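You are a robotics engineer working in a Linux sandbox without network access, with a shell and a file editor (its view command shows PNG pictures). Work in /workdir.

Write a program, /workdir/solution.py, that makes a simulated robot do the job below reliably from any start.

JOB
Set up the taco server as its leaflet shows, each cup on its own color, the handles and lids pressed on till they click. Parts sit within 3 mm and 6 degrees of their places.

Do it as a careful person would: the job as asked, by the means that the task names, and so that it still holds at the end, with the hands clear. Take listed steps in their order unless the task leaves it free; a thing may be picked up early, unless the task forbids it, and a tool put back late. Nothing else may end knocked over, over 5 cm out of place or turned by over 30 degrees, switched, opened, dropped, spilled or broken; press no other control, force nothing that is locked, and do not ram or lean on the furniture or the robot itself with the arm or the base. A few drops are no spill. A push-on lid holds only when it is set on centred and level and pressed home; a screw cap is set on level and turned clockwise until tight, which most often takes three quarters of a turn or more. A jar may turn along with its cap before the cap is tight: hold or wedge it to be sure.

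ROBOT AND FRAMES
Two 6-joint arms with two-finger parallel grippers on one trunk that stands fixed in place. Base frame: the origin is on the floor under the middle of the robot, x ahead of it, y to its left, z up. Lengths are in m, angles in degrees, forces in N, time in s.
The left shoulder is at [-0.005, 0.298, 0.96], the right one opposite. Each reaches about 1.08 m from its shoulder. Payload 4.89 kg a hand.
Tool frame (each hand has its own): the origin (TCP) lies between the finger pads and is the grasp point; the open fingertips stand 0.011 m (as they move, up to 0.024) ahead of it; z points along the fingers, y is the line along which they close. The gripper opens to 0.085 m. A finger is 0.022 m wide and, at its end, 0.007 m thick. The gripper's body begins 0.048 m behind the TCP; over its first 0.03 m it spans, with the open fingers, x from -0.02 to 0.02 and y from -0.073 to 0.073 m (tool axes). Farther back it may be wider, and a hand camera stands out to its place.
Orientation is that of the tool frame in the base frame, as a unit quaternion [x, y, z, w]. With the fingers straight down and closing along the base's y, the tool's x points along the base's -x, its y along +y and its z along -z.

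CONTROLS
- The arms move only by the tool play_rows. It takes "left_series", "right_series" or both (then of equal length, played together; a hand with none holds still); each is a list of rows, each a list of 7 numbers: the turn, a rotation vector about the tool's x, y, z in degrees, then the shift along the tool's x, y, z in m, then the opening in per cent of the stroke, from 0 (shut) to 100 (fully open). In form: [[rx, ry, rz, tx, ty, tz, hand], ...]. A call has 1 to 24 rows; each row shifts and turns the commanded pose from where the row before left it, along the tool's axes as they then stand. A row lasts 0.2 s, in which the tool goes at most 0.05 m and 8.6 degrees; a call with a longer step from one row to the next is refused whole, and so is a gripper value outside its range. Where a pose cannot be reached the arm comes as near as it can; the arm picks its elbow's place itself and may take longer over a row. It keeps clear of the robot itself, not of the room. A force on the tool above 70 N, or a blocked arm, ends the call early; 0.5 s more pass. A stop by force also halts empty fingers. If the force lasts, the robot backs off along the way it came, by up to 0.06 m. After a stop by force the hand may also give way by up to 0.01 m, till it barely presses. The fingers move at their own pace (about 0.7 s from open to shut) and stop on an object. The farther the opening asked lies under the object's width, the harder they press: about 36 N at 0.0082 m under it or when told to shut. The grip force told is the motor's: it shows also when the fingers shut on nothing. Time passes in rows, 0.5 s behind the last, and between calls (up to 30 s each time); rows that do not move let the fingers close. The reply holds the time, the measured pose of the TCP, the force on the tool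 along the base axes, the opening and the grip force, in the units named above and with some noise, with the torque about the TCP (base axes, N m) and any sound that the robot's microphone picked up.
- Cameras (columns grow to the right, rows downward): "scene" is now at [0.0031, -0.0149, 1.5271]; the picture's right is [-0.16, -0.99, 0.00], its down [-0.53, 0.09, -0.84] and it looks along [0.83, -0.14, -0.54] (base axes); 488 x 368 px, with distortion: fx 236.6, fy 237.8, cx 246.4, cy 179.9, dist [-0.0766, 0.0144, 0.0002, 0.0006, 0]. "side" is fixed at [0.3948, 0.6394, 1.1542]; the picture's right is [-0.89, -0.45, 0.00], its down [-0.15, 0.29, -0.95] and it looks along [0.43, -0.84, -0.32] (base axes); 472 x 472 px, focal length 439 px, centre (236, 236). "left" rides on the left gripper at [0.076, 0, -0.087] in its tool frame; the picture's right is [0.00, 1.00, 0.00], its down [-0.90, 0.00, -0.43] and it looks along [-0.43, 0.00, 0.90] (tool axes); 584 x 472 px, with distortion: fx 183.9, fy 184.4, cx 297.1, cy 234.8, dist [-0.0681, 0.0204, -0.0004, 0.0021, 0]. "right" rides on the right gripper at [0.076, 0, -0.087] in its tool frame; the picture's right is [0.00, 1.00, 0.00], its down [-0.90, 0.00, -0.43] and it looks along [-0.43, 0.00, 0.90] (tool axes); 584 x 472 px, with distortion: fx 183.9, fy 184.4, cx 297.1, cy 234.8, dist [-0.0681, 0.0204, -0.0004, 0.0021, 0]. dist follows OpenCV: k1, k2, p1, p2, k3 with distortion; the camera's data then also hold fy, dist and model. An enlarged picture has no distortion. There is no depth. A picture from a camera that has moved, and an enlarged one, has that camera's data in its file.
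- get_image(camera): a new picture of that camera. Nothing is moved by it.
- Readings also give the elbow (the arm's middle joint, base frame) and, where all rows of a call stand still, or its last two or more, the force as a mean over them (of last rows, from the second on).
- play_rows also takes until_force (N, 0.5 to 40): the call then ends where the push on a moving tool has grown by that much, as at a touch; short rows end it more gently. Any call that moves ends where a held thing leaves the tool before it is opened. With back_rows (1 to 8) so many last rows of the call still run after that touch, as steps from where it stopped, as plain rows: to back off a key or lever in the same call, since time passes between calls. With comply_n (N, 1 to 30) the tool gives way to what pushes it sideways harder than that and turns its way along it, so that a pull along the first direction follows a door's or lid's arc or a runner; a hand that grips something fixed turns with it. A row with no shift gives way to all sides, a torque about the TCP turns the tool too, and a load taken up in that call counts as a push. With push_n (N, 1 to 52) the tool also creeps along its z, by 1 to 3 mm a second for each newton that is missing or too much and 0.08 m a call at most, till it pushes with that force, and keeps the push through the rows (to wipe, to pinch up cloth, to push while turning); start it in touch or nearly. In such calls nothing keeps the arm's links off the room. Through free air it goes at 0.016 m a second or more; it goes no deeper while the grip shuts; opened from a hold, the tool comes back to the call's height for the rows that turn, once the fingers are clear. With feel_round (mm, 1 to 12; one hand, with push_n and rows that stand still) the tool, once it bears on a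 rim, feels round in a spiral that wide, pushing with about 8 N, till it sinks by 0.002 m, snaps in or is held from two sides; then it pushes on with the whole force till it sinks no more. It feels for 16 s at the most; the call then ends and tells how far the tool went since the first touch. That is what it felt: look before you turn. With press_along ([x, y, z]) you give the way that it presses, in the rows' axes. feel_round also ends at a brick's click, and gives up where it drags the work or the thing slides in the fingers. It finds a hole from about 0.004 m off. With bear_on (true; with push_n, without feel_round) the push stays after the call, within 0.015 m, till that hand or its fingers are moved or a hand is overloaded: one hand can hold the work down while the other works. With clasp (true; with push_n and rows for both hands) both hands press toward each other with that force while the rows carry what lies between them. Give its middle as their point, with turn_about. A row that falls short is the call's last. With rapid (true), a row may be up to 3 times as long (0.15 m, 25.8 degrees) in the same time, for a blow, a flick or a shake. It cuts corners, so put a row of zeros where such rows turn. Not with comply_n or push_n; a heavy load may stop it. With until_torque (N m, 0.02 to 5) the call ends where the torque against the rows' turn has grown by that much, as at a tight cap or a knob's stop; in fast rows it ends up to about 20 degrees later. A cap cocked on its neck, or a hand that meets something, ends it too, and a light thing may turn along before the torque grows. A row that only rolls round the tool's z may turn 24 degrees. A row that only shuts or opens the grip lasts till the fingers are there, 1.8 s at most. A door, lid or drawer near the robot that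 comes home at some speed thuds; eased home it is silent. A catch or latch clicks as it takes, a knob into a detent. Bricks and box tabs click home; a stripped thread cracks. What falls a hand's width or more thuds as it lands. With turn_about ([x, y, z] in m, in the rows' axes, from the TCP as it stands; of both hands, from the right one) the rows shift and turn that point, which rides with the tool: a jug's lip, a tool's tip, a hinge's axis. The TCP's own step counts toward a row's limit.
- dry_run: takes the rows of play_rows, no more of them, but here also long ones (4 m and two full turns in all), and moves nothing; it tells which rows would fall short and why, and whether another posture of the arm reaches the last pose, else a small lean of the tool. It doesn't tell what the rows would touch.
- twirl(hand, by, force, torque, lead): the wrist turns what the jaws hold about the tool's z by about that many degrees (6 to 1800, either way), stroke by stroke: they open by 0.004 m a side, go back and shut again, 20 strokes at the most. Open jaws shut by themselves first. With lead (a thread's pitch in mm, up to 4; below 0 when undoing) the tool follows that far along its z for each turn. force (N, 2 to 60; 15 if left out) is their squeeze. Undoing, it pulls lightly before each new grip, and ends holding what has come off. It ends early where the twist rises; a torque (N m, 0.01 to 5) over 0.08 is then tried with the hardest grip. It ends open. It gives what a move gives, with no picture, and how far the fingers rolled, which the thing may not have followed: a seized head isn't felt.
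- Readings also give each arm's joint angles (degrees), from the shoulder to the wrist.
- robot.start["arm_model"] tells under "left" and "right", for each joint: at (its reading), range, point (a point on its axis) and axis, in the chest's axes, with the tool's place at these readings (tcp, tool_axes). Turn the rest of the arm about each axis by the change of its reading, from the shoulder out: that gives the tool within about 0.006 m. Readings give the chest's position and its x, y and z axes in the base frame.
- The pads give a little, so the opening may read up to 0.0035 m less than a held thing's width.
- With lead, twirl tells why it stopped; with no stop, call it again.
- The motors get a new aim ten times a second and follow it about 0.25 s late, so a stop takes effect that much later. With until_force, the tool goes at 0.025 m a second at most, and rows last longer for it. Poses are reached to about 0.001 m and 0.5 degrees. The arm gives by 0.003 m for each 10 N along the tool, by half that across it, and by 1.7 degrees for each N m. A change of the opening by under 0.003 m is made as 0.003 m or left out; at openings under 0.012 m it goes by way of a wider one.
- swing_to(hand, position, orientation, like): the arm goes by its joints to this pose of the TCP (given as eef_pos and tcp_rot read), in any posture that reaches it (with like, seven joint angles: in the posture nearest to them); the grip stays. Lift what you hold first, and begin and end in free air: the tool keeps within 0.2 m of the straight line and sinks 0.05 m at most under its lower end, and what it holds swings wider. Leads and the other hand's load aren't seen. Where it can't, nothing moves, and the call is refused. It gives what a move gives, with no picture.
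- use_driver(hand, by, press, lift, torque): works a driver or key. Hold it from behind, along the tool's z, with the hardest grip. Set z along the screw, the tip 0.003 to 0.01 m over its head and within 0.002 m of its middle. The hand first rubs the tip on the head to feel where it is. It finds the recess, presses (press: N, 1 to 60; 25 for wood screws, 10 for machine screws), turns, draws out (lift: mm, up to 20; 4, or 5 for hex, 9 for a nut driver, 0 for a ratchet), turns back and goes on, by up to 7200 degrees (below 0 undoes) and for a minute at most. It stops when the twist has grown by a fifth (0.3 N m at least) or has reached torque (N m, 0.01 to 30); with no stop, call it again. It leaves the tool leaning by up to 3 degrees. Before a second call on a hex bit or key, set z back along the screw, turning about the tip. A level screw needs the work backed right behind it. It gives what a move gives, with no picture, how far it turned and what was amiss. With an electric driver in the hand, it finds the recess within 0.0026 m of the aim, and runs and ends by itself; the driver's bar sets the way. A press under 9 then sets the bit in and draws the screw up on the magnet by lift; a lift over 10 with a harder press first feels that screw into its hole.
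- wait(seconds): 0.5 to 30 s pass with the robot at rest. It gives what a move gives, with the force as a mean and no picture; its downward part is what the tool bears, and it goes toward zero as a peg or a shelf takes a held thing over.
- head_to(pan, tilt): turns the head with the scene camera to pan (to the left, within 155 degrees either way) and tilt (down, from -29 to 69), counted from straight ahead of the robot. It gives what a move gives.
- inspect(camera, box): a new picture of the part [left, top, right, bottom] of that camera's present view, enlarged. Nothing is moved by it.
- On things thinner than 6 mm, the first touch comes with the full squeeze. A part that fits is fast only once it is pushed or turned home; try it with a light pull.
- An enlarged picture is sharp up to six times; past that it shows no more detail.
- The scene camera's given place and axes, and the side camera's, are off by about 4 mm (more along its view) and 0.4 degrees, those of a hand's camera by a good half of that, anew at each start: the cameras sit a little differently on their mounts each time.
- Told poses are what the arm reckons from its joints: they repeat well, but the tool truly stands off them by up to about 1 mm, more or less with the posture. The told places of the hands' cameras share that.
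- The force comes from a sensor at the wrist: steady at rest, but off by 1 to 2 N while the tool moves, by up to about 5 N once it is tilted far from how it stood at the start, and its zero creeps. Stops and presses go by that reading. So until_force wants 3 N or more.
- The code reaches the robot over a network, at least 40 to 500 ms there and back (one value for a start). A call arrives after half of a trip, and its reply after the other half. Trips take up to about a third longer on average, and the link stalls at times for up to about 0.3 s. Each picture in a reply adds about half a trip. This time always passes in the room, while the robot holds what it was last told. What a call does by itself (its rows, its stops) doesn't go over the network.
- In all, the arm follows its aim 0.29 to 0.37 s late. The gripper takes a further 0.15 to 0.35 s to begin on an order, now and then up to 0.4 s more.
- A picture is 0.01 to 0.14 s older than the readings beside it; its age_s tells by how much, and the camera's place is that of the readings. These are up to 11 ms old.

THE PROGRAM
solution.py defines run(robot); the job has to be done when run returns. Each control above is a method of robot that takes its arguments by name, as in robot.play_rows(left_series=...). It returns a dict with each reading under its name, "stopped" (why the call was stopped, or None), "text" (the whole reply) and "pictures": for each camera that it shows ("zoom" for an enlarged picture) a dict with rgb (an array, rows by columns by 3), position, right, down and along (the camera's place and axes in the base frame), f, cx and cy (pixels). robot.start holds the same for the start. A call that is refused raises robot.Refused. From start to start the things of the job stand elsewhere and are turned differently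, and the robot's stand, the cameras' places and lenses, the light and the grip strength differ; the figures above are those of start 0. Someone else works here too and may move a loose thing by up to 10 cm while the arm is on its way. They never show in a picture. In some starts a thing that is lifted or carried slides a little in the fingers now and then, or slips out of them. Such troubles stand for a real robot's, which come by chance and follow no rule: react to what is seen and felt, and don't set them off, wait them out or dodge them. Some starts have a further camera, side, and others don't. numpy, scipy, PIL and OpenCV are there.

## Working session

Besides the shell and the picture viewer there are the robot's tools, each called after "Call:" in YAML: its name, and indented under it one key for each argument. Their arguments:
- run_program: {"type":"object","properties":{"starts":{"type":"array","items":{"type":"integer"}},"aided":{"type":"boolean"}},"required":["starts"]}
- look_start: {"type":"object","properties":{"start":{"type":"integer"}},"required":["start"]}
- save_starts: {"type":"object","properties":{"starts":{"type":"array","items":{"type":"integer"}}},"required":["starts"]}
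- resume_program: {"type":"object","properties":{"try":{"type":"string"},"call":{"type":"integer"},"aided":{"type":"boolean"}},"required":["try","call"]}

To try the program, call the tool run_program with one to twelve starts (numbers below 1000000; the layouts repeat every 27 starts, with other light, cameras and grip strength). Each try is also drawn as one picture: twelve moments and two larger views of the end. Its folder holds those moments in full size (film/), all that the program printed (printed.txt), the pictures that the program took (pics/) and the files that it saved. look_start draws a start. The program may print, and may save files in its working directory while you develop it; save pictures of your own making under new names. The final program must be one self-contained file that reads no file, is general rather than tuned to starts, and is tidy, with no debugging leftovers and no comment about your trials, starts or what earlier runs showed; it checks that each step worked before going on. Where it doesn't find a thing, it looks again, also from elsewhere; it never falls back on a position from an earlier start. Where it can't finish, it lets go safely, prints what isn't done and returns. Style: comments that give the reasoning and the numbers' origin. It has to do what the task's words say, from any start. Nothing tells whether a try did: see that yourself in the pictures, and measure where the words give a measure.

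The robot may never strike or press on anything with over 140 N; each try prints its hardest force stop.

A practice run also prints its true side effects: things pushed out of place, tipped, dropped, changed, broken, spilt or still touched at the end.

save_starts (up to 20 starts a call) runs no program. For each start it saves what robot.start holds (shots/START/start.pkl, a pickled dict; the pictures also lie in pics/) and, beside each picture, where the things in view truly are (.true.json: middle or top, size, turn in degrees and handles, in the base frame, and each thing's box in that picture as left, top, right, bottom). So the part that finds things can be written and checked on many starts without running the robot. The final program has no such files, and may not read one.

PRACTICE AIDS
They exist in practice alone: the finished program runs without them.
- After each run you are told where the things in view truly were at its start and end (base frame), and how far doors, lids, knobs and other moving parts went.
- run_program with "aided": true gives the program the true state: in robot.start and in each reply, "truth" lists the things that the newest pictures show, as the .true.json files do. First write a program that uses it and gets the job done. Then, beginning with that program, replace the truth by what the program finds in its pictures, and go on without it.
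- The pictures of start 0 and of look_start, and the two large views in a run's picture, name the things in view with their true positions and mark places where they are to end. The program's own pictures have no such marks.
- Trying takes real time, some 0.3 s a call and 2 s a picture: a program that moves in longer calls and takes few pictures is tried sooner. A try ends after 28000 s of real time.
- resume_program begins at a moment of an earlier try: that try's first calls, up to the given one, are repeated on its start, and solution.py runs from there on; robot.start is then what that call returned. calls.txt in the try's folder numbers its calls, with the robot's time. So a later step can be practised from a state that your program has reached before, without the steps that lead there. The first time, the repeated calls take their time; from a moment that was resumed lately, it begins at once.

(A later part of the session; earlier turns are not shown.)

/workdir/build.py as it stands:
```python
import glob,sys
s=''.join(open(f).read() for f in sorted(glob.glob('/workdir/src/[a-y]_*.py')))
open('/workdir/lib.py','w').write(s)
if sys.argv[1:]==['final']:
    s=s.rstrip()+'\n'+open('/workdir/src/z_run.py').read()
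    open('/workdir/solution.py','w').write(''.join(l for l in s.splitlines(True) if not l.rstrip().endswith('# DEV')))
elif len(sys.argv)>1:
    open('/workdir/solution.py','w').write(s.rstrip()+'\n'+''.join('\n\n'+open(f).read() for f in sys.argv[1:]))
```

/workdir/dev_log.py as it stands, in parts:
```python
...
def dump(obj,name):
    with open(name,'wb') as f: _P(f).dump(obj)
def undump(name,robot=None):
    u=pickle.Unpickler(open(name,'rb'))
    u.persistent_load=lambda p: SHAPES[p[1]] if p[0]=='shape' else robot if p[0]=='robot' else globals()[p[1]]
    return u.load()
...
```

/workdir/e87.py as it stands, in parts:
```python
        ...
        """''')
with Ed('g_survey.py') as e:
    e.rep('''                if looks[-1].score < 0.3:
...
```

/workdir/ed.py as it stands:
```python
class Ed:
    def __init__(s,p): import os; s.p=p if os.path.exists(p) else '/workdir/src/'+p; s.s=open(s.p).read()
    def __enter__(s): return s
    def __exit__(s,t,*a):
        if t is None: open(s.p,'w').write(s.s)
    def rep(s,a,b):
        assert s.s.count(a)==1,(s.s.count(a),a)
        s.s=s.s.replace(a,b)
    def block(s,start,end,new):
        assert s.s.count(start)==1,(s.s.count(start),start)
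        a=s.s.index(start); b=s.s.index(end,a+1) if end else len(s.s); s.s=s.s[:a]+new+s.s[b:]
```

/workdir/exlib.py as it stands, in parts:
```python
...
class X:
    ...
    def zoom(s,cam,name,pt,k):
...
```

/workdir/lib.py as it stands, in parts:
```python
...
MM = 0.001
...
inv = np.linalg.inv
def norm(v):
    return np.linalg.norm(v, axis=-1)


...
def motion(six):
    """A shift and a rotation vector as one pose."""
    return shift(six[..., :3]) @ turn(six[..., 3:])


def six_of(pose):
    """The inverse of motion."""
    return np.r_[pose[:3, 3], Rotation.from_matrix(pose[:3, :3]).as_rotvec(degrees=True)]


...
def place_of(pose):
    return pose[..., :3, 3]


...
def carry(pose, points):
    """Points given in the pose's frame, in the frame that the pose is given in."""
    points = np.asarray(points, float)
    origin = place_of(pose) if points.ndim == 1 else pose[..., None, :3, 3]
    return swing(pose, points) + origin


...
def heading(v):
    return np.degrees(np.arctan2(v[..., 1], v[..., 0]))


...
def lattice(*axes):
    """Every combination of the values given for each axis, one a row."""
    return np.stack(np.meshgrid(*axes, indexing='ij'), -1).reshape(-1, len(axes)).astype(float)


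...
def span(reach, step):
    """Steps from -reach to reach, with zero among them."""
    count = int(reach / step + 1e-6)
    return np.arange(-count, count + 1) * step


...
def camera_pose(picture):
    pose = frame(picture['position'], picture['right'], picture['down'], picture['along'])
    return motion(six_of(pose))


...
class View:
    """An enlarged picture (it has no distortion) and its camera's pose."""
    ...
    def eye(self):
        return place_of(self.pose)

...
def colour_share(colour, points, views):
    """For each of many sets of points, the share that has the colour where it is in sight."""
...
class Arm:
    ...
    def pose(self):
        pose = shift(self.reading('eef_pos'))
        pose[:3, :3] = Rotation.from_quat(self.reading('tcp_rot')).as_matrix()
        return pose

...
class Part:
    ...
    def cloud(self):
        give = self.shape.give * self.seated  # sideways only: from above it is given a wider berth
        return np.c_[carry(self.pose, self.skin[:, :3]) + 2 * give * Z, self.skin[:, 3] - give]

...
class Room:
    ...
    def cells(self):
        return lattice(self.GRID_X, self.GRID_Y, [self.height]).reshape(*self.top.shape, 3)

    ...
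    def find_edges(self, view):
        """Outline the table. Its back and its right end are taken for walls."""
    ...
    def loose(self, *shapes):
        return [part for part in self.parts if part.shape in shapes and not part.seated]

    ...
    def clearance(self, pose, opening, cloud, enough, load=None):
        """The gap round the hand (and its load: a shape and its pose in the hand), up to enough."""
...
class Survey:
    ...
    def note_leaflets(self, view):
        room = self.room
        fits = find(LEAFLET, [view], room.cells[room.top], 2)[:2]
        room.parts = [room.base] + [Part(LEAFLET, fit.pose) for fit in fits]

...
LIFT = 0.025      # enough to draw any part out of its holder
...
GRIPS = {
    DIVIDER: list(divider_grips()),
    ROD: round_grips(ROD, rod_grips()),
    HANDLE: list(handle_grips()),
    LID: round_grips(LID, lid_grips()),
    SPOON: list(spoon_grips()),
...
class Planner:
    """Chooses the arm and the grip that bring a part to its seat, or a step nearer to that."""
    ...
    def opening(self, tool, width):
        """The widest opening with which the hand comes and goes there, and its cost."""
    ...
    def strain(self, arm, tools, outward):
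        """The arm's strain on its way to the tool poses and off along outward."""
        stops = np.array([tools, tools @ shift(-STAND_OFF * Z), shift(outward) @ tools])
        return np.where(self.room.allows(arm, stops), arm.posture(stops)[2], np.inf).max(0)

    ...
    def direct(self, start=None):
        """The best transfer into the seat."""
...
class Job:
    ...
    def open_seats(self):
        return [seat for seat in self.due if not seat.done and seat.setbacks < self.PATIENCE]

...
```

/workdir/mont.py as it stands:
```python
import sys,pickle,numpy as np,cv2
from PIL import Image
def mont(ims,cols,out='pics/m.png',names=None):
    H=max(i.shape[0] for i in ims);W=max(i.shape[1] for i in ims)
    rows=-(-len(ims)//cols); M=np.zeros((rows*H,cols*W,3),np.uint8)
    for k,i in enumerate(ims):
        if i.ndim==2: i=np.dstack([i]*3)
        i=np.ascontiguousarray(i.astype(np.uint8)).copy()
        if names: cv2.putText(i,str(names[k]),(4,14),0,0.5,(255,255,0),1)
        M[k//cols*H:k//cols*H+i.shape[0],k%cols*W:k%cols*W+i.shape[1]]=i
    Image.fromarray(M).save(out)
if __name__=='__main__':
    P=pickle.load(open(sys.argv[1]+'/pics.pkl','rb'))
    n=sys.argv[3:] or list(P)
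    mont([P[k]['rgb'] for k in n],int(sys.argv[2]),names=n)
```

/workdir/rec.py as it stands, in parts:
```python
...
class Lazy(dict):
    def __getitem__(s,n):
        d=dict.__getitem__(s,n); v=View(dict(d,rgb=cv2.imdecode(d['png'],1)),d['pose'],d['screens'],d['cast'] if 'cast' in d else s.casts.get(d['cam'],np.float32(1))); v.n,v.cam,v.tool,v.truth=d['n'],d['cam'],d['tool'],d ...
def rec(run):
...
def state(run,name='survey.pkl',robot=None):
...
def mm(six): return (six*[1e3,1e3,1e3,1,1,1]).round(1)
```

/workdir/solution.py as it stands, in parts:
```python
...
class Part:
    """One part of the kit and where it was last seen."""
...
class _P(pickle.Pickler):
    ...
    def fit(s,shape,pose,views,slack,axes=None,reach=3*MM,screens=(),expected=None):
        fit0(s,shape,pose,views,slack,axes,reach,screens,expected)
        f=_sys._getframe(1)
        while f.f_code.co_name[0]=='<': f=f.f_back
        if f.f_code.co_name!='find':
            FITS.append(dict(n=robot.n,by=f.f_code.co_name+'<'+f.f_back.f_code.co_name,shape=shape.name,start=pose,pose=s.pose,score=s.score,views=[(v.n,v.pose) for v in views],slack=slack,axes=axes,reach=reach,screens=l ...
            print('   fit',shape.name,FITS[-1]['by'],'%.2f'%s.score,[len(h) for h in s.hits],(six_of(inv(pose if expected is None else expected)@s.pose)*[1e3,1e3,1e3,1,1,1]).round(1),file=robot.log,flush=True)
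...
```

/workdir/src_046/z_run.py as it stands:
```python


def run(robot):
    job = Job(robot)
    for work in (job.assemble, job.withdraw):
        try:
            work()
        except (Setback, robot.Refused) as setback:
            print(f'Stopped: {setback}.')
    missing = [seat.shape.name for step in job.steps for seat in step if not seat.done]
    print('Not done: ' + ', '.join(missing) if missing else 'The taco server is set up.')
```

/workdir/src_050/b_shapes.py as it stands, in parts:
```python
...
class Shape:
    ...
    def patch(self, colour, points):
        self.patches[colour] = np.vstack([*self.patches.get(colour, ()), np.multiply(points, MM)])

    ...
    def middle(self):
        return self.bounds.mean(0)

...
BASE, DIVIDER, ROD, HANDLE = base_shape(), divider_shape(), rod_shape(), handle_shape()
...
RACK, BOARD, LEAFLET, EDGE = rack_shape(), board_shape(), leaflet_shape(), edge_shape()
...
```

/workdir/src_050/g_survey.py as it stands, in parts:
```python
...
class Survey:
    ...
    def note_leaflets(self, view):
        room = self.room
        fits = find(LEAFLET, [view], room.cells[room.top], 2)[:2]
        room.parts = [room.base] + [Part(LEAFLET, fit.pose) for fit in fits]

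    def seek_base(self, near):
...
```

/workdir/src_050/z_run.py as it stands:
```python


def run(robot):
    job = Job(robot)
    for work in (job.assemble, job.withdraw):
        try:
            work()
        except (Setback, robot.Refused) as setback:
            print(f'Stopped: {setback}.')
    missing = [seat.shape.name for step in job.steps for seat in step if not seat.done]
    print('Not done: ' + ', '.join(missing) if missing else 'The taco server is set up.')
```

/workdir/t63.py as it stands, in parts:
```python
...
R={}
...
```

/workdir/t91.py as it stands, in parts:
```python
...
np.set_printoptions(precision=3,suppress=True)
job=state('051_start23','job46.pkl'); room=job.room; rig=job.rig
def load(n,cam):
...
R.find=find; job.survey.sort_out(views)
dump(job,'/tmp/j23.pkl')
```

```bash
cd /workdir; cat > t92.py <<'E'
from rec import *
import json,rec as R
np.set_printoptions(precision=4,suppress=True)
job=state('051_start23','job119.pkl'); room=job.room; rig=job.rig
j2=undump('/tmp/j23.pkl',None)
seat=job.open_seats()[0]
def report():
    part=room.loose(ROD)[0]; board=room.loose(BOARD)[0]
    print('rod on board',mm(six_of(inv(board.pose)@part.pose)),'board z',board.middle[2],room.height)
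    pl=Planner(room,part,seat); tr=pl.direct(); print('direct',tr and tr.cost)
    for g in GRIPS[ROD]:
        t=part.pose@g.pose
        if t[2,2]<-.6:
            c={p.shape.name:room.clearance(t,12*MM,p.cloud(),.005) for p in room.parts if p is not part}; c['clutter']=room.clearance(t,12*MM,room.clutter,.005)
            if min(c.values())>-.001: print(t[:3,2].round(2),t[:3,0].round(1),pl.opening(t,g.width),'%.0f'%pl.strain(rig.arms[0],t,LIFT*Z),{k:round(v*1e3,1) for k,v in c.items() if v<.005})
report()
room.parts=[p for p in room.parts if p.seated or p.shape in (BASE,LEAFLET)]+[p for p in j2.room.parts if p.shape not in (BASE,LEAFLET,DIVIDER)]
room.clutter=j2.room.clutter
report()
E
python3 t92.py | sed 's/np.float64//g'; grep -n "BOARD" -A14 src/b_shapes.py | tail -60
```

```text
rod on board [ 74.9 -22.3   8.1   0.    0.1  -0.6] board z 0.752842301862594 0.7397174745338257
direct 44.54615349417564
[-0.   -0.58 -0.81] [ 0.   0.8 -0.6] ((0.018000000000000002), 0) 0 {'board': (2.2)}
[-0.   -0.58 -0.81] [-0.  -0.8  0.6] ((0.018000000000000002), 0) 0 {'board': (2.2)}
[-0.   -0.7  -0.71] [ 0.   0.7 -0.7] (None, inf) 0 {'board': (2.9)}
[-0.   -0.7  -0.71] [-0.  -0.7  0.7] (None, inf) 0 {'board': (2.9)}
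[ 0.1  -0.58 -0.8 ] [ 0.1  0.8 -0.6] ((0.018000000000000002), 0) 0 {'board': (1.6)}
[ 0.1  -0.58 -0.8 ] [-0.1 -0.8  0.6] ((0.018000000000000002), 0) 0 {'board': (1.6)}
[ 0.09 -0.7  -0.7 ] [ 0.1  0.7 -0.7] ((0.012), 20) 0 {'board': (2.3)}
[ 0.09 -0.7  -0.7 ] [-0.1 -0.7  0.7] ((0.012), 20) 0 {'board': (2.3)}
[ 0.25  0.   -0.97] [0. 1. 0.] (None, inf) 0 {'board': (-1.0)}
[ 0.25  0.   -0.97] [-0. -1. -0.] (None, inf) 0 {'board': (-1.0)}
[ 0.2  -0.59 -0.79] [ 0.2  0.8 -0.6] ((0.018000000000000002), 0) 0 {'board': (1.2), 'divider': (1.9)}
[ 0.2  -0.59 -0.79] [-0.2 -0.8  0.6] ((0.018000000000000002), 0) 0 {'board': (1.2), 'divider': (1.9)}
[ 0.17 -0.71 -0.69] [ 0.2  0.7 -0.7] ((0.014), 8) 0 {'board': (1.7), 'divider': (0.9)}
[ 0.17 -0.71 -0.69] [-0.2 -0.7  0.7] ((0.014), 8) 0 {'board': (1.7), 'divider': (0.9)}
[ 0.38  0.   -0.93] [0. 1. 0.] (None, inf) 0 {'board': (-0.7)}
[ 0.38  0.   -0.93] [-0. -1. -0.] (None, inf) 0 {'board': (-0.7)}
[ 0.49 -0.   -0.87] [0. 1. 0.] (None, inf) 0 {'board': (-0.4)}
[ 0.49 -0.   -0.87] [-0. -1. -0.] (None, inf) 0 {'board': (-0.4)}
[-0.47 -0.58 -0.66] [-0.3  0.8 -0.5] (None, inf) inf {'board': (0.5)}
[-0.47 -0.58 -0.66] [ 0.3 -0.8  0.5] (None, inf) inf {'board': (0.5)}
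[-0.48  0.01 -0.88] [0. 1. 0.] (None, inf) inf {'board': (-0.2)}
[-0.48  0.01 -0.88] [-0. -1. -0.] (None, inf) inf {'board': (-0.2)}
[-0.39 -0.58 -0.71] [-0.3  0.8 -0.5] (None, inf) inf {'board': (0.3)}
[-0.39 -0.58 -0.71] [ 0.3 -0.8  0.5] (None, inf) inf {'board': (0.3)}
[-0.34 -0.7  -0.63] [-0.3  0.7 -0.6] (None, inf) inf {'board': (0.7)}
[-0.34 -0.7  -0.63] [ 0.3 -0.7  0.6] (None, inf) inf {'board': (0.7)}
[-0.36  0.01 -0.93] [0. 1. 0.] (None, inf) inf {'board': (-0.6)}
[-0.36  0.01 -0.93] [-0. -1. -0.] (None, inf) inf {'board': (-0.6)}
[-0.3  -0.58 -0.76] [-0.2  0.8 -0.5] (None, inf) inf {'board': (0.8)}
[-0.3  -0.58 -0.76] [ 0.2 -0.8  0.5] (None, inf) inf {'board': (0.8)}
[-0.26 -0.7  -0.66] [-0.2  0.7 -0.7] (None, inf) inf {'board': (1.2)}
[-0.26 -0.7  -0.66] [ 0.2 -0.7  0.7] (None, inf) inf {'board': (1.2)}
[-0.24  0.01 -0.97] [0. 1. 0.] (None, inf) inf {'board': (-0.8)}
[-0.24  0.01 -0.97] [-0. -1. -0.] (None, inf) inf {'board': (-0.8)}
[-0.2  -0.58 -0.79] [-0.1  0.8 -0.6] (None, inf) inf {'board': (1.3)}
[-0.2  -0.58 -0.79] [ 0.1 -0.8  0.6] (None, inf) inf {'board': (1.3)}
[-0.18 -0.7  -0.69] [-0.2  0.7 -0.7] (None, inf) inf {'board': (1.8)}
[-0.18 -0.7  -0.69] [ 0.2 -0.7  0.7] (None, inf) inf {'board': (1.8)}
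[-0.11  0.01 -0.99] [0. 1. 0.] (None, inf) 0 {'board': (-1.0)}
[-0.11  0.01 -0.99] [-0. -1. -0.] (None, inf) 0 {'board': (-1.0)}
[-0.1  -0.58 -0.81] [-0.1  0.8 -0.6] (None, inf) 1 {'board': (1.8)}
[-0.1  -0.58 -0.81] [ 0.1 -0.8  0.6] (None, inf) 1 {'board': (1.8)}
[-0.09 -0.7  -0.71] [-0.1  0.7 -0.7] (None, inf) 1 {'board': (2.4)}
[-0.09 -0.7  -0.71] [ 0.1 -0.7  0.7] (None, inf) 1 {'board': (2.4)}
rod on board [ 74.9 -22.4   7.9   0.    0.   -0.5] board z 0.752737684162974 0.7397174745338257
direct 44.63430561091556
[-0.   -0.59 -0.81] [ 0.   0.8 -0.6] ((0.018000000000000002), 0) 0 {'board': (2.1)}
[-0.   -0.59 -0.81] [-0.  -0.8  0.6] ((0.018000000000000002), 0) 0 {'board': (2.1)}
[-0.01 -0.71 -0.71] [ 0.   0.7 -0.7] (None, inf) 0 {'board': (2.9)}
[-0.01 -0.71 -0.71] [-0.  -0.7  0.7] (None, inf) 0 {'board': (2.9)}
[ 0.1  -0.59 -0.8 ] [ 0.1  0.8 -0.6] ((0.018000000000000002), 0) 0 {'board': (1.6)}
[ 0.1  -0.59 -0.8 ] [-0.1 -0.8  0.6] ((0.018000000000000002), 0) 0 {'board': (1.6)}
[ 0.09 -0.71 -0.7 ] [ 0.1  0.7 -0.7] ((0.012), 20) 0 {'board': (2.3)}
[ 0.09 -0.71 -0.7 ] [-0.1 -0.7  0.7] ((0.012), 20) 0 {'board': (2.3)}
[ 0.2  -0.59 -0.78] [ 0.2  0.8 -0.6] ((0.018000000000000002), 0) 0 {'divider': (2.0), 'board': (1.2)}
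[ 0.2  -0.59 -0.78] [-0.2 -0.8  0.6] ((0.018000000000000002), 0) 0 {'divider': (2.0), 'board': (1.2)}
[ 0.17 -0.71 -0.68] [ 0.2  0.7 -0.7] ((0.018000000000000002), 0) 0 {'divider': (1.1), 'board': (1.7)}
[ 0.17 -0.71 -0.68] [-0.2 -0.7  0.7] ((0.018000000000000002), 0) 0 {'divider': (1.1), 'board': (1.7)}
[ 0.38 -0.   -0.93] [0. 1. 0.] (None, inf) 0 {'board': (-0.9)}
[ 0.38 -0.   -0.93] [-0. -1. -0.] (None, inf) 0 {'board': (-0.9)}
[ 0.49 -0.   -0.87] [0. 1. 0.] (None, inf) 0 {'board': (-0.6)}
[ 0.49 -0.   -0.87] [-0. -1. -0.] (None, inf) 0 {'board': (-0.6)}
[-0.48 -0.58 -0.66] [-0.3  0.8 -0.5] (None, inf) inf {'board': (0.5)}
[-0.48 -0.58 -0.66] [ 0.3 -0.8  0.5] (None, inf) inf {'board': (0.5)}
[-0.48  0.01 -0.88] [0. 1. 0.] (None, inf) inf {'board': (-0.2)}
[-0.48  0.01 -0.88] [-0. -1. -0.] (None, inf) inf {'board': (-0.2)}
[-0.39 -0.58 -0.71] [-0.3  0.8 -0.5] (None, inf) inf {'board': (0.2)}
[-0.39 -0.58 -0.71] [ 0.3 -0.8  0.5] (None, inf) inf {'board': (0.2)}
[-0.35 -0.7  -0.62] [-0.3  0.7 -0.6] (None, inf) inf {'board': (0.6)}
[-0.35 -0.7  -0.62] [ 0.3 -0.7  0.6] (None, inf) inf {'board': (0.6)}
[-0.36  0.01 -0.93] [0. 1. 0.] (None, inf) inf {'board': (-0.5)}
[-0.36  0.01 -0.93] [-0. -1. -0.] (None, inf) inf {'board': (-0.5)}
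[-0.3  -0.58 -0.76] [-0.2  0.8 -0.5] (None, inf) inf {'board': (0.7)}
[-0.3  -0.58 -0.76] [ 0.2 -0.8  0.5] (None, inf) inf {'board': (0.7)}
[-0.26 -0.7  -0.66] [-0.2  0.7 -0.7] (None, inf) inf {'board': (1.1)}
[-0.26 -0.7  -0.66] [ 0.2 -0.7  0.7] (None, inf) inf {'board': (1.1)}
[-0.24  0.   -0.97] [0. 1. 0.] (None, inf) inf {'board': (-0.8)}
[-0.24  0.   -0.97] [-0. -1. -0.] (None, inf) inf {'board': (-0.8)}
[-0.2  -0.58 -0.79] [-0.1  0.8 -0.6] (None, inf) inf {'board': (1.2)}
[-0.2  -0.58 -0.79] [ 0.1 -0.8  0.6] (None, inf) inf {'board': (1.2)}
[-0.18 -0.7  -0.69] [-0.2  0.7 -0.7] (None, inf) inf {'board': (1.7)}
[-0.18 -0.7  -0.69] [ 0.2 -0.7  0.7] (None, inf) inf {'board': (1.7)}
[-0.1  -0.59 -0.8 ] [-0.1  0.8 -0.6] (None, inf) 1 {'board': (1.7)}
[-0.1  -0.59 -0.8 ] [ 0.1 -0.8  0.6] (None, inf) 1 {'board': (1.7)}
[-0.09 -0.71 -0.7 ] [-0.1  0.7 -0.7] (None, inf) 2 {'board': (2.4)}
[-0.09 -0.71 -0.7 ] [ 0.1 -0.7  0.7] (None, inf) 2 {'board': (2.4)}
260-    shape = Shape(colour + ' cup', round_about=2)
261-    shape.ring((0, 0, CUP_HEIGHT), 27, 36)
262-    shape.ring((0, 0, CUP_HEIGHT), 24, 18, hole=True)
263-    shape.ring((0, 0, 1), 23.6, 28, -Z, taper=0.2)
264-    shape.tube(line((0, 0, 28), (0, 0, 37), 2), 27)
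265-    shape.solid((-24, -24, 0), (24, 24, CUP_HEIGHT))
266-    heights = np.arange(0, CUP_HEIGHT, 2)
267-    shape.drum(np.minimum(23.6 + heights / 8, 27), heights)
--
313:    shape.rest(BOARD_THICK - SPOON_DEPTH)
314-    shape.rest(4, X, -90)
315-    shape.rest(4, X, 90, fallen=True)
316-    return shape
317-
318-
319-def shell_rim(angles, inset=0):
320-    """A disc, folded round a radius of 9.3 till its walls lean out by 10.5 degrees."""
321-    across, along = 60 * np.sin(np.radians(angles)), 61.3 * np.cos(np.radians(angles))
322-    bend = np.minimum(np.abs(across) / 9.3, np.radians(79.5))
323-    wall, radius = np.abs(across) - 9.3 * bend, 9.3 - inset
324-    return np.c_[np.sign(across) * (radius * np.sin(bend) + wall * np.cos(bend)), along,
325-                 10 - radius * np.cos(bend) + wall * np.sin(bend)]
326-
327-
--
360:    shape.block((-160, -35, -BOARD_THICK), (160, 35, 0), (24, 10, 1))
361:    shape.slab((-160, -35, -BOARD_THICK), (160, 35, 0))
362-    for x in (-45, 45):
363-        shape.solid((x - 6, -29, 0), (x + 6, -15, 8.5))  # the rod's rests
364:    for x, leg in lattice(BOARD_HANDLES, (-HANDLE_LEG, HANDLE_LEG)):
365:        shape.ring((x + leg, BOARD_ROW, 0), 4.3, 10, hole=True, darker=1)
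366:    for x in BOARD_SPOONS:
367:        shape.ring((x, BOARD_ROW, 0), 4.3, 10, hole=True, darker=1)
368-    shape.patch('wood', [(x, -5, 0) for x in (0, -150, 150, -100, 100, -50, 50)])
369-    shape.twins.append(turn(Z, 180))
370:    shape.rest(BOARD_THICK)
371-    return shape
372-
373-
374-def leaflet_shape():
375-    """An A3 sheet that leans back. It is only there to be kept clear of."""
376-    shape = Shape('leaflet')
377-    shape.polygon([(0, -210, 0), (0, 210, 0), (0, 210, 297), (0, -210, 297)], (28, 20, 28, 20),
378-                  faces=(-X, -X))
379-    shape.solid((-5, -210, 0), (10, 210, 297))
380-    shape.patch('not table', lattice([0], (0, -195, 195), (15, 70, 150)))
381-    shape.patch('table', lattice([-15], (-230, 230), (0, 50)))
382-    shape.rest(0, Y, 30)
383-    shape.elbow_room = 0.1 * X
384-    return shape
--
397:RACK, BOARD, LEAFLET, EDGE = rack_shape(), board_shape(), leaflet_shape(), edge_shape()
398-CUPS = {colour: cup_shape(colour) for colour in WELLS_Y}
399:ON_THE_BOARD = {
400:    ROD: shift(np.array([BOARD_ROD]) * MM),
401:    HANDLE: shift(lattice(BOARD_HANDLES, [BOARD_ROW], [0]) * MM) @ turn(Z, 90),
402:    SPOON: shift(lattice(BOARD_SPOONS, [BOARD_ROW], [-SPOON_DEPTH]) * MM),
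403-}
404-
405-
```

```bash
cd /workdir; cat > t93.py <<'E'
from rec import *
import json,rec as R
np.set_printoptions(precision=3,suppress=True)
job=state('051_start23','job119.pkl'); room=job.room; rig=job.rig
j2=undump('/tmp/j23.pkl',None)
def load(n,cam,err=True):
    p='runs/050_start23/pics/%03d_zoom'%n
    d=json.load(open(p+'.json')); d['rgb']=cv2.imread(p+'.png')[...,::-1].copy()
    return View(d,camera_pose(d)@(cam.error if err else np.eye(4)),[],cam.cast)
show=lambda: print([(p.middle,heading(p.pose[:3,0])) for p in room.parts if p.shape is LEAFLET],room.walls)
show()
print('strange',room.strange.sum(),j2.room.strange.sum(), room.cells[j2.room.strange].min(0))
parts=room.parts
w=load(6,rig.head); room.find_edges(w); job.survey.note_leaflets(w); show()
ims=[cv2.imread('runs/050_start23/pics/%03d_zoom.png'%n) for n in (6,147,148,150)]
cv2.imwrite('/tmp/o.png',np.vstack([np.hstack([cv2.resize(i,(560,430)) for i in ims[k:k+2]]) for k in (0,2)]))
E
python3 t93.py | sed 's/array//g; s/np.float64//g'
```

```text
[(([1.098, 0.109, 0.867]), (0.8362275676175172)), (([ 1.139, -0.34 ,  0.867]), (-4.6623066233675))] [(([ 0.926, -0.868,  0.   ]), ([0., 1., 0.])), (([ 1.284, -0.092,  0.   ]), ([-1.,  0.,  0.]))]
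strange 16861 15916 [ 0.584 -0.036  0.74 ]
[(([1.098, 0.109, 0.867]), (0.775996384276648))] [(([ 0.864, -1.211,  0.   ]), ([0.038, 0.999, 0.   ])), (([ 1.258, -0.271,  0.   ]), ([-0.999,  0.038,  0.   ]))]
```

View /tmp/o.png

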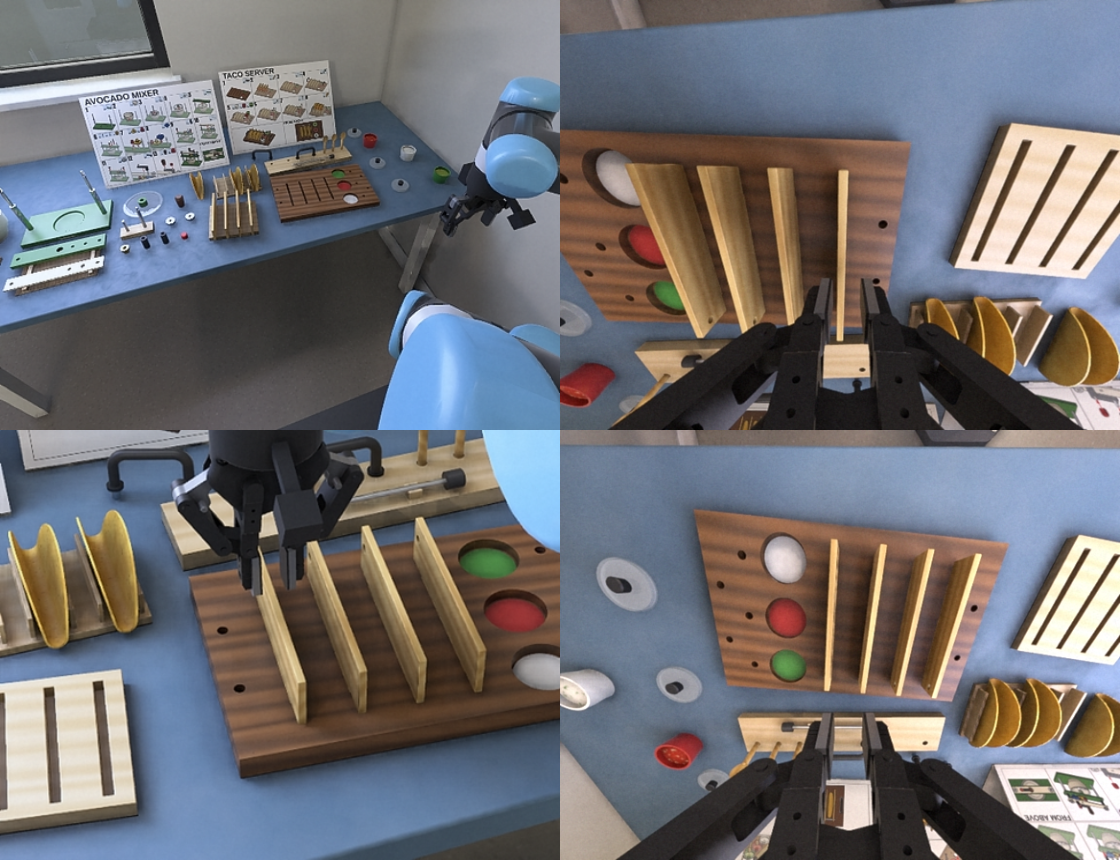

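```bash
cd /workdir; cat > t93.py <<'E'
from rec import *
import json,rec as R
np.set_printoptions(precision=3,suppress=True)
job=state('051_start23','job119.pkl'); room=job.room; rig=job.rig
V,_=rec('051_start23'); v0=V[min(V)]
def load(n,cam,err=True):
    p='runs/050_start23/pics/%03d_zoom'%n
    d=json.load(open(p+'.json')); d['rgb']=cv2.imread(p+'.png')[...,::-1].copy()
    return View(d,camera_pose(d)@(cam.error if err else np.eye(4)),dict.__getitem__(V,min(V))['screens'],cam.cast)
show=lambda: print([(p.middle,heading(p.pose[:3,0])) for p in room.parts if p.shape is LEAFLET],room.walls)
true=[p.pose for p in room.parts if p.shape is LEAFLET]
f0=find
def find(shape,*a):
    r=f0(shape,*a); print(shape.name,[('%.2f'%f.score,carry(f.pose,shape.middle)) for f in r[:4]]); return r
R.find=find
for err in (0,1):
  for k in range(3):
    w=load(6,rig.head,err); w.pose=w.pose@motion(np.random.default_rng(k).normal(size=6)*[1e-3,1e-3,1e-3,.05,.05,.05]*(k>0)); room.find_edges(w); job.survey.note_leaflets(w)
    print([[colour_share(c,carry(t,p)[None],[w]) for c,p in LEAFLET.patches.items()] for t in true])
E
python3 t93.py | sed 's/array//g; s/np.float64//g'; grep -c . runs/051_start23/log.txt; grep "fit leaflet" runs/051_start23/log.txt | cut -c1-100
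```

```text
leaflet [('0.67', ([1.084, 0.118, 0.867])), ('0.25', ([ 0.888, -0.301,  0.867])), ('0.00', ([ 1.127, -0.331,  0.867]))]
[[([1.]), ([0.75])], [([1.]), ([0.25])]]
leaflet [('0.70', ([1.081, 0.117, 0.867])), ('0.00', ([ 1.123, -0.331,  0.867]))]
[[([1.]), ([0.75])], [([1.]), ([0.25])]]
leaflet [('0.70', ([1.08 , 0.116, 0.867])), ('0.21', ([ 0.948, -0.304,  0.867])), ('0.00', ([ 1.123, -0.332,  0.867]))]
[[([1.]), ([0.75])], [([1.]), ([0.25])]]
leaflet [('0.66', ([1.098, 0.109, 0.867])), ('0.00', ([ 1.139, -0.34 ,  0.867]))]
[[([1.]), ([0.75])], [([1.]), ([0.])]]
leaflet [('0.69', ([1.094, 0.107, 0.867])), ('0.00', ([ 1.135, -0.341,  0.867]))]
[[([1.]), ([0.75])], [([1.]), ([0.])]]
leaflet [('0.69', ([1.094, 0.107, 0.867])), ('0.17', ([ 0.746, -0.296,  0.867])), ('0.00', ([ 1.135, -0.342,  0.867]))]
[[([1.]), ([0.75])], [([1.]), ([0.])]]
1133
   fit leaflet free_fit<find 0.78 [96] [-0.7  0.5 -0.4 -0.1 -0.   0.2]
   fit leaflet free_fit<find 0.73 [96] [-8.  -7.7 -4.6 -1.6  0.   2.8]
   fit leaflet free_fit<find 0.33 [96] [-0.9 -3.4 -0.5 -0.5  0.   0.8]
   fit leaflet free_fit<find 0.78 [96] [ 0.1  0.3  0.1  0.1 -0.  -0.1]
   fit leaflet free_fit<find 0.34 [96] [-1.  -3.2 -0.6 -0.  -0.   0.2]
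   fit leaflet free_fit<find 0.55 [96] [-8.   6.1 -4.7  1.5  0.  -2.6]
   fit leaflet free_fit<find 0.73 [96] [-0.5  1.2 -0.3 -0.1 -0.  -0.1]
   fit leaflet free_fit<find 0.31 [96] [ 2.2 -0.4  1.3 -0.2 -0.   0.4]
   fit leaflet free_fit<find 0.78 [96] [-0.7  1.  -0.4  0.  -0.  -0. ]
   fit leaflet free_fit<find 0.74 [96] [-7.3 -7.  -4.2 -1.7  0.   3. ]
   fit leaflet free_fit<find 0.78 [96] [ 0.8 -0.   0.5 -0.1 -0.   0.2]
   fit leaflet free_fit<find 0.30 [96] [ 0.   3.1  0.   0.  -0.   0. ]
   fit leaflet free_fit<find 0.75 [96] [-0.6  0.7 -0.4 -0.  -0.   0.1]
   fit leaflet free_fit<find 0.69 [96] [-10.   -7.8  -5.8  -1.5   0.    2.7]
   fit leaflet free_fit<find 0.71 [96] [-7.8 -7.9 -4.5 -1.7  0.   2.9]
   fit leaflet free_fit<find 0.75 [96] [-0.4  0.7 -0.2  0.1 -0.  -0.1]
   fit leaflet free_fit<find 0.33 [96] [-1.2  1.9 -0.7 -0.1 -0.   0.3]
   fit leaflet free_fit<find 0.33 [96] [-1.3 -3.7 -0.8 -0.3 -0.   0.5]
   fit leaflet free_fit<find 0.57 [96] [-6.   4.4 -3.5  1.1  0.  -2. ]
   fit leaflet free_fit<find 0.31 [96] [ 1.1  1.7  0.6 -0.  -0.   0. ]
   fit leaflet free_fit<find 0.73 [96] [-0.7  0.3 -0.4 -0.1 -0.  -0.1]
   fit leaflet free_fit<find 0.29 [96] [-0.4 -0.1 -0.2  0.1  0.  -0.1]
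   fit leaflet free_fit<find 0.37 [96] [-1.2 -1.5 -0.7 -0.3  0.   0.4]
   fit leaflet free_fit<find 0.29 [96] [ 1.4 -0.8  0.8 -0.  -0.  -0. ]
```

```bash
cd /workdir; cat > t94.py <<'E'
from rec import *
import os,re
D={}
for d in sorted(glob.glob('runs/0[3-5]*')):
    n=int(d.split('start')[1]); js=sorted(glob.glob(d+'/job*.pkl'),key=lambda f:int(re.findall(r'job(\d+)',f)[0]))
    if int(d[5:8])<36 or not js or int(re.findall(r'job(\d+)',js[0])[0])>60: continue
    v=pickle.load(open(d+'/views000.pkl','rb')); job=state(d[5:],os.path.basename(js[0]))
    v['pose']=v['pose']@job.rig.head.error; v['exp']=[p.pose for p in job.room.parts if p.shape is LEAFLET]; v['height']=job.room.height; v['base']=job.room.base.pose; D[n]=v
pickle.dump(D,open('wide.pkl','wb')); print(len(D))
E
python3 t94.py; cat > t95.py <<'E'
from rec import *
import time
D=pickle.load(open('wide.pkl','rb')); V=Lazy(D)
room=state('051_start23','job46.pkl').room; out=[]; t=time.time()
for n in sorted(D,key=lambda n:n%27)[int(sys.argv[1])::2]:
    w=V[n]; room.height=D[n]['height']; room.find_edges(w)
    fits=find(LEAFLET,[w],room.cells[room.top],2)
    err=[min(norm(place_of(f.pose-e)) for e in D[n]['exp']) for f in fits[:2]]
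    print(n,n%27,' '.join('%.2f'%f.score for f in fits[:3]),'ERR %s %s'%(np.array(err),[place_of(f.pose) for f in fits[:2]]) if max(err)>.012 or len(fits)<2 else '',end=' | ')
print(time.time()-t)
E
(python3 t95.py 0 > o1.txt & python3 t95.py 1 > o2.txt; wait); cat o1.txt o2.txt
```

```text
45
189 0 0.72 0.62 0.29  | 163 1 0.70 0.62 0.21  | 56 2 0.78 0.56 0.00  | 191 2 0.73 0.60 0.29  | 84 3 0.68 0.59  | 139 4 0.77 0.61 0.26  | 60 6 0.81 0.66 0.20  | 61 7 0.75 0.62  | 169 7 0.80 0.62 0.20  | 62 8 0.76 0.53 0.27  | 63 9 0.77 0.56  | 64 10 0.67 0.63  | 173 11 0.64 0.49  | 93 12 0.74 0.56 0.16  | 175 13 0.64 0.45 0.21  | 95 14 0.81 0.58 0.16  | 69 15 0.69 0.49 0.31  | 177 15 0.80 0.56 0.33 ERR [0.   0.01] [array([1.02, 0.16, 0.74]), array([ 1.07, -0.43,  0.74])] | 97 16 0.81 0.59 0.19  | 71 17 0.73 0.51  | 45 18 0.65 0.59 0.22  | 180 18 0.74 0.71  | 23 23 0.66 0.00  | 48.825103759765625
55 1 0.72 0.50 0.22  | 190 1 0.83 0.60 0.19  | 83 2 0.74 0.60 0.31  | 57 3 0.68 0.58  | 165 3 0.79 0.60  | 167 5 0.73 0.53  | 87 6 0.64 0.60 0.10  | 88 7 0.75 0.61 0.15  | 196 7 0.72 0.60 0.22  | 89 8 0.77 0.50  | 171 9 0.73 0.50  | 91 10 0.69 0.61 0.17  | 66 12 0.82 0.70  | 174 12 0.76 0.61  | 68 14 0.73 0.56 0.23  | 176 14 0.77 0.54 0.28  | 96 15 0.72 0.50 0.25  | 70 16 0.77 0.62  | 178 16 0.70 0.64  | 179 17 0.78 0.51 0.13  | 99 18 0.74 0.60 0.25  | 181 19 0.78 0.53  | 48.95722579956055
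```

```bash
cd /workdir; cat > e91.py <<'E'
from ed import Ed
with Ed('b_shapes.py') as e:
    e.rep("""    shape.patch('table', lattice([-15], (-230, 230), (0, 50)))
""","""    shape.patch('table', np.r_[lattice([-15], (-230, 230), (0, 50)),
                               lattice([0], span(200, 50), [-12])])
""")
E
python3 e91.py; python3 build.py; sed -i "s/'ERR %s %s'%(np.array(err),\[place_of(f.pose) for f in fits\[:2\]\])/'ERR %s'%(np.array(err)*1e3).round()/; s/print(n,n%27,/print(n%27,/" t95.py; (python3 t95.py 0 > o1.txt & python3 t95.py 1 > o2.txt; wait); cat o1.txt o2.txt | sed 's/0\././g'
```

```text
0 .72 .63 .28  | 1 .68 .59 .24  | 2 .71 .53 .27  | 2 .67 .58 .32  | 3 .69 .53 .19  | 4 .73 .43 .24  | 6 .77 .67 .19  | 7 .75 .59 .31  | 7 .81 .60 .34  | 8 .76 .58 .15  | 9 .71 .39 .28  | 10 .71 .57 .14  | 11 .58 .56 .21  | 12 .74 .50 .22  | 13 .71 .46 .21  | 14 .81 .47 .34  | 15 .67 .38 .24  | 15 .78 .34 .24  | 16 .82 .59  | 17 .73 .57  | 18 .63 .53 .22  | 18 .68 .65 .24  | 23 .70 .53 .26  | 6.90859913825989
1 .68 .57 .26  | 1 .79 .58 .19  | 2 .71 .60 .31  | 3 .69 .50 .26  | 3 .73 .54 .29  | 5 .67 .51 .17  | 6 .64 .64 .19  | 7 .75 .62 .31  | 7 .73 .51 .31  | 8 .77 .56 .15  | 9 .68 .31 .16 ERR [  . 388.] | 10 .73 .59 .30  | 12 .82 .58 .19  | 12 .76 .55 .21  | 14 .73 .52 .32 ERR [ . 13.] | 14 .77 .49 .37  | 15 .72 .34 .28  | 16 .77 .63 .22  | 16 .70 .63  | 17 .78 .53 .18  | 18 .68 .57 .29  | 19 .78 .46 .19  | 55.980703830718994
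```

```bash
cd /workdir; cat > e91.py <<'E'
from ed import Ed
with Ed('b_shapes.py') as e:
    e.rep("""    shape.patch('table', np.r_[lattice([-15], (-230, 230), (0, 50)),
                               lattice([0], span(200, 50), [-12])])
""","")
E
python3 e91.py; python3 build.py; (python3 t95.py 0 > o1.txt & python3 t95.py 1 > o2.txt; wait); cat o1.txt o2.txt | sed 's/0\././g'; grep -n "def colours" -A32 src/c_vision.py
```

```text
0 .72 .68 .32  | 1 .71 .71 .27  | 2 .77 .64 .38  | 2 .72 .70 .38  | 3 .78 .68 .23  | 4 .76 .71 .34  | 6 .80 .76 .40  | 7 .72 .71 .46  | 7 .81 .72 .42  | 8 .75 .74 .35  | 9 .77 .62  | 10 .77 .72  | 11 .70 .64  | 12 .74 .64 .31  | 13 .74 .64 .25  | 14 .81 .64 .36  | 15 .69 .65  | 15 .80 .71 .34  | 16 .81 .67  | 17 .73 .70 .29  | 18 .75 .68  | 18 .74 .70  | 23 .75 .73  | 8.81262230873108
1 .71 .70 .36  | 1 .83 .69 .38  | 2 .74 .69 .42  | 3 .79 .68 .32  | 3 .79 .72 .27  | 5 .75 .73 .26  | 6 .74 .65 .28  | 7 .75 .71 .44  | 7 .69 .68 .42  | 8 .77 .71  | 9 .73 .65  | 10 .79 .71  | 12 .81 .70  | 12 .71 .71 .34  | 14 .68 .65 .36  | 14 .77 .68 .36  | 15 .71 .67 .38  | 16 .77 .72  | 16 .72 .66  | 17 .78 .72 .24  | 18 .69 .69  | 19 .78 .74  | 78.1199278831482
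122:    def colours(self):
123-        """Masks of the kit's colours, wide enough to hold in light and shade."""
124-        smooth = cv2.GaussianBlur(self.rgb, (0, 0), 1.0) + 4
125-        glare = (smooth[..., :2] > (250, 240)).all(-1)  # pale things that face the lamp burn out
126-        red, green, blue = (smooth / self.cast).transpose(2, 0, 1)
127-        value = np.maximum(np.maximum(red, green), blue)
128-        warmth = (red - blue) / (red + blue)
129-        table = (warmth < -0.09) & (blue > green) & (green > red)
130-        level = np.median(value[table]) if table.mean() > 0.03 else np.median(value)
131-        table &= value > 0.45 * level
132-        black = (value < 0.75 * level) & (np.abs(warmth) < 0.2) & (green < 0.56 * (red + blue))
133-        return {
134-            'table': table,
135-            'not table': ~table,
136-            'black': black,
137-            'not black': ~black,
138-            'grey': black | ((value < 1.35 * level) & (np.abs(warmth) < 0.07)),
139-            'white': (red > 0.7 * level) & (np.abs(warmth) < 0.13),
140-            'steel': np.abs(warmth) < 0.1,
141-            'red': (red > 1.6 * green) & (green - blue < 0.3 * (red - green)),
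142-            'green': (green > 0.95 * red) & (green > 1.25 * blue),
143-            'wood': glare | ((warmth > 0.04) & (green > blue)
144-                             & (green > 0.62 * red) & (green < 1.05 * red)),
145-            'corn': glare | ((warmth > 0.2) & (green > 0.55 * red)
146-                             & (green - blue > 0.7 * (red - green))),
147-        }
148-
149-    def edges_near(self, pixels, normals, darker, reach):
150-        """Search along each normal. Gives the offsets of edges, and how sure each is (0 to 1)."""
151-        steps = np.arange(-reach - 1, reach + 2)
152-        grid = (pixels[:, None] + steps[:, None] * normals[:, None]).astype(np.float32)
153-        across, down = [cv2.remap(slope, grid, None, cv2.INTER_CUBIC) for slope in self.slopes]
154-        cos, sin = normals.T[..., None, None]
```

```bash
cd /workdir; cat > e92.py <<'E'
from ed import Ed
with Ed('g_survey.py') as e:
    e.rep("""        fits = find(LEAFLET, [view], room.cells[room.top], 2)[:2]
        room.parts = [room.base] + [Part(LEAFLET, fit.pose) for fit in fits]
""","""        fits = find(LEAFLET, [view], room.cells[room.top], 2)[:2]
        room.parts = [room.base] + [Part(LEAFLET, fit.pose) for fit in fits if fit.score > 0.5]
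""")
E
python3 e92.py; python3 build.py final; cp solution.py final_052.py
```

```text
(no output)
```

Call:
run_program:
  starts: [24,25,26]
  aided: false

```text
start 24: the program ran to its end; ended at 823 s after 442 calls; force stops 0; side effects: none; picture: runs/052_start24/film.png
truly, at the start (base frame, m): taco server base middle [0.737, -0.325, 0.75], turned -87.0 degrees; rack divider middle [0.72, -0.006, 0.77], turned -90.0 degrees; rack divider middle [0.72, -0.042, 0.77], turned -90.0 degrees; rack divider middle [0.72, -0.078, 0.77], turned -90.0 degrees; rack divider middle [0.72, -0.114, 0.77], turned -90.0 degrees; taco shell middle [0.767, 0.057, 0.767], turned -98.0 degrees; taco shell middle [0.905, -0.053, 0.775], turned -95.0 degrees; taco shell middle [0.9, -0.107, 0.775], turned -95.0 degrees; tie rod middle [0.896, -0.332, 0.766], turned -179.0 degrees; guacamole cup middle [0.76, -0.557, 0.759], turned -177.0 degrees; dip spoon middle [0.937, -0.391, 0.79], turned -89.0 degrees; salsa cup middle [1.037, -0.605, 0.759], turned 161.0 degrees; dip spoon middle [0.938, -0.426, 0.79], turned -89.0 degrees; sour cream cup middle [0.951, -0.607, 0.759], turned -173.0 degrees; dip spoon middle [0.938, -0.461, 0.79], turned -89.0 degrees; carrying handle middle [1.027, -0.155, 0.747], turned 171.0 degrees
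truly, at the end (base frame, m): taco server base middle [0.736, -0.326, 0.75], turned -88.0 degrees; rack divider middle [0.737, -0.346, 0.776], turned -88.0 degrees; rack divider middle [0.735, -0.302, 0.776], turned -88.0 degrees; rack divider middle [0.733, -0.258, 0.776], turned -88.0 degrees; rack divider middle [0.731, -0.214, 0.776], turned -87.0 degrees; taco shell middle [0.733, -0.281, 0.787], turned -87.0 degrees; taco shell middle [0.732, -0.235, 0.787], turned -87.0 degrees; taco shell middle [0.735, -0.323, 0.787], turned -87.0 degrees; tie rod middle [0.803, -0.281, 0.785], turned -177.0 degrees; guacamole cup middle [0.803, -0.399, 0.77], turned 172.0 degrees; dip spoon middle [0.741, -0.446, 0.791], turned -88.0 degrees; salsa cup middle [0.74, -0.402, 0.77], turned 163.0 degrees; dip spoon middle [0.805, -0.443, 0.791], turned -87.0 degrees; sour cream cup middle [0.675, -0.405, 0.77], turned -159.0 degrees; dip spoon middle [0.677, -0.449, 0.791], turned -87.0 degrees; carrying handle middle [0.73, -0.178, 0.774], turned 93.0 degrees
The taco server is set up.

start 25: the program ran to its end; ended at 991 s after 509 calls; force stops 0; side effects: none; picture: runs/052_start25/film.png
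truly, at the start (base frame, m): taco server base middle [0.755, -0.316, 0.75], turned -89.0 degrees; rack divider middle [0.68, 0.023, 0.77], turned -92.0 degrees; rack divider middle [0.679, -0.013, 0.77], turned -92.0 degrees; rack divider middle [0.678, -0.049, 0.77], turned -92.0 degrees; rack divider middle [0.676, -0.085, 0.77], turned -92.0 degrees; taco shell middle [0.869, 0.05, 0.775], turned -96.0 degrees; taco shell middle [0.863, -0.004, 0.775], turned -96.0 degrees; taco shell middle [0.857, -0.057, 0.775], turned -96.0 degrees; tie rod middle [0.908, -0.34, 0.766], turned -180.0 degrees; guacamole cup middle [0.903, -0.761, 0.759], turned 11.0 degrees; dip spoon middle [0.948, -0.4, 0.79], turned -90.0 degrees; salsa cup middle [1.01, -0.661, 0.759], turned 51.0 degrees; dip spoon middle [0.948, -0.435, 0.79], turned -90.0 degrees; sour cream cup middle [0.861, -0.546, 0.759], turned 96.0 degrees; dip spoon middle [0.948, -0.47, 0.79], turned -90.0 degrees; carrying handle middle [0.992, -0.162, 0.747], turned -175.0 degrees
truly, at the end (base frame, m): taco server base middle [0.749, -0.318, 0.75], turned -91.0 degrees; rack divider middle [0.749, -0.337, 0.776], turned -91.0 degrees; rack divider middle [0.75, -0.294, 0.776], turned -91.0 degrees; rack divider middle [0.751, -0.25, 0.776], turned -91.0 degrees; rack divider middle [0.751, -0.206, 0.776], turned -91.0 degrees; taco shell middle [0.751, -0.228, 0.787], turned -91.0 degrees; taco shell middle [0.75, -0.315, 0.787], turned -91.0 degrees; taco shell middle [0.75, -0.27, 0.787], turned -91.0 degrees; tie rod middle [0.819, -0.277, 0.785], turned -1.0 degrees; guacamole cup middle [0.813, -0.395, 0.77], turned 99.0 degrees; dip spoon middle [0.684, -0.437, 0.791], turned -91.0 degrees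; salsa cup middle [0.749, -0.394, 0.77], turned 63.0 degrees; dip spoon middle [0.748, -0.438, 0.791], turned -91.0 degrees; sour cream cup middle [0.684, -0.393, 0.77], turned 106.0 degrees; dip spoon middle [0.811, -0.439, 0.791], turned -91.0 degrees; carrying handle middle [0.752, -0.17, 0.774], turned 89.0 degrees
Trying again: the red cup does not sit right.
Trying again: the jaws missed the lid.
The taco server is set up.

start 26: the program ran to its end; ended at 1045 s after 525 calls; force stops 0; side effects: none; picture: runs/052_start26/film.png
truly, at the start (base frame, m): taco server base middle [0.755, -0.284, 0.75], turned -86.0 degrees; rack divider middle [0.707, 0.067, 0.77], turned -91.0 degrees; rack divider middle [0.706, 0.031, 0.77], turned -91.0 degrees; rack divider middle [0.706, -0.005, 0.77], turned -91.0 degrees; rack divider middle [0.705, -0.041, 0.77], turned -91.0 degrees; taco shell middle [0.907, 0.079, 0.775], turned -91.0 degrees; taco shell middle [0.895, 0.024, 0.775], turned -91.0 degrees; taco shell middle [0.904, -0.029, 0.775], turned -91.0 degrees; tie rod middle [0.903, -0.273, 0.766], turned -179.0 degrees; guacamole cup middle [0.642, -0.54, 0.759], turned -104.0 degrees; dip spoon middle [0.944, -0.333, 0.79], turned -89.0 degrees; salsa cup middle [0.941, -0.504, 0.759], turned 68.0 degrees; dip spoon middle [0.944, -0.368, 0.79], turned -89.0 degrees; sour cream cup middle [0.73, -0.51, 0.759], turned -73.0 degrees; dip spoon middle [0.945, -0.403, 0.79], turned -89.0 degrees; carrying handle middle [0.942, -0.158, 0.771], turned 1.0 degrees
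truly, at the end (base frame, m): taco server base middle [0.749, -0.287, 0.75], turned -85.0 degrees; rack divider middle [0.75, -0.307, 0.776], turned -85.0 degrees; rack divider middle [0.747, -0.263, 0.776], turned -85.0 degrees; rack divider middle [0.743, -0.219, 0.776], turned -85.0 degrees; rack divider middle [0.74, -0.176, 0.776], turned -85.0 degrees; taco shell middle [0.749, -0.285, 0.787], turned -85.0 degrees; taco shell middle [0.741, -0.197, 0.787], turned -85.0 degrees; taco shell middle [0.746, -0.241, 0.787], turned -85.0 degrees; tie rod middle [0.814, -0.24, 0.785], turned -175.0 degrees; guacamole cup middle [0.819, -0.358, 0.77], turned -111.0 degrees; dip spoon middle [0.694, -0.412, 0.791], turned -86.0 degrees; salsa cup middle [0.756, -0.363, 0.77], turned 74.0 degrees; dip spoon middle [0.758, -0.407, 0.791], turned -86.0 degrees; sour cream cup middle [0.691, -0.368, 0.77], turned -65.0 degrees; dip spoon middle [0.822, -0.402, 0.791], turned -86.0 degrees; carrying handle middle [0.737, -0.14, 0.774], turned -85.0 degrees
Trying again: the tie rod is not in its place.
Trying again: the handle is not where it was.
Trying again: the handle does not sit right.
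The taco server is set up.
```

```bash
cd /workdir; python3 - <<'E'
import cv2,glob,numpy as np
ims=[]
for r in ['050_start20','050_start21','050_start22','052_start24','052_start25','052_start26']:
    f=sorted(glob.glob(f'runs/{r}/pics/*zoom.png'))[-1]; ims.append(cv2.resize(cv2.imread(f),(480,362),interpolation=cv2.INTER_AREA))
cv2.imwrite('/tmp/o.png',np.vstack([np.hstack(ims[:3]),np.hstack(ims[3:])]))
E
python3 build.py dev_log.py dev_job.py
```

```text
(no output)
```

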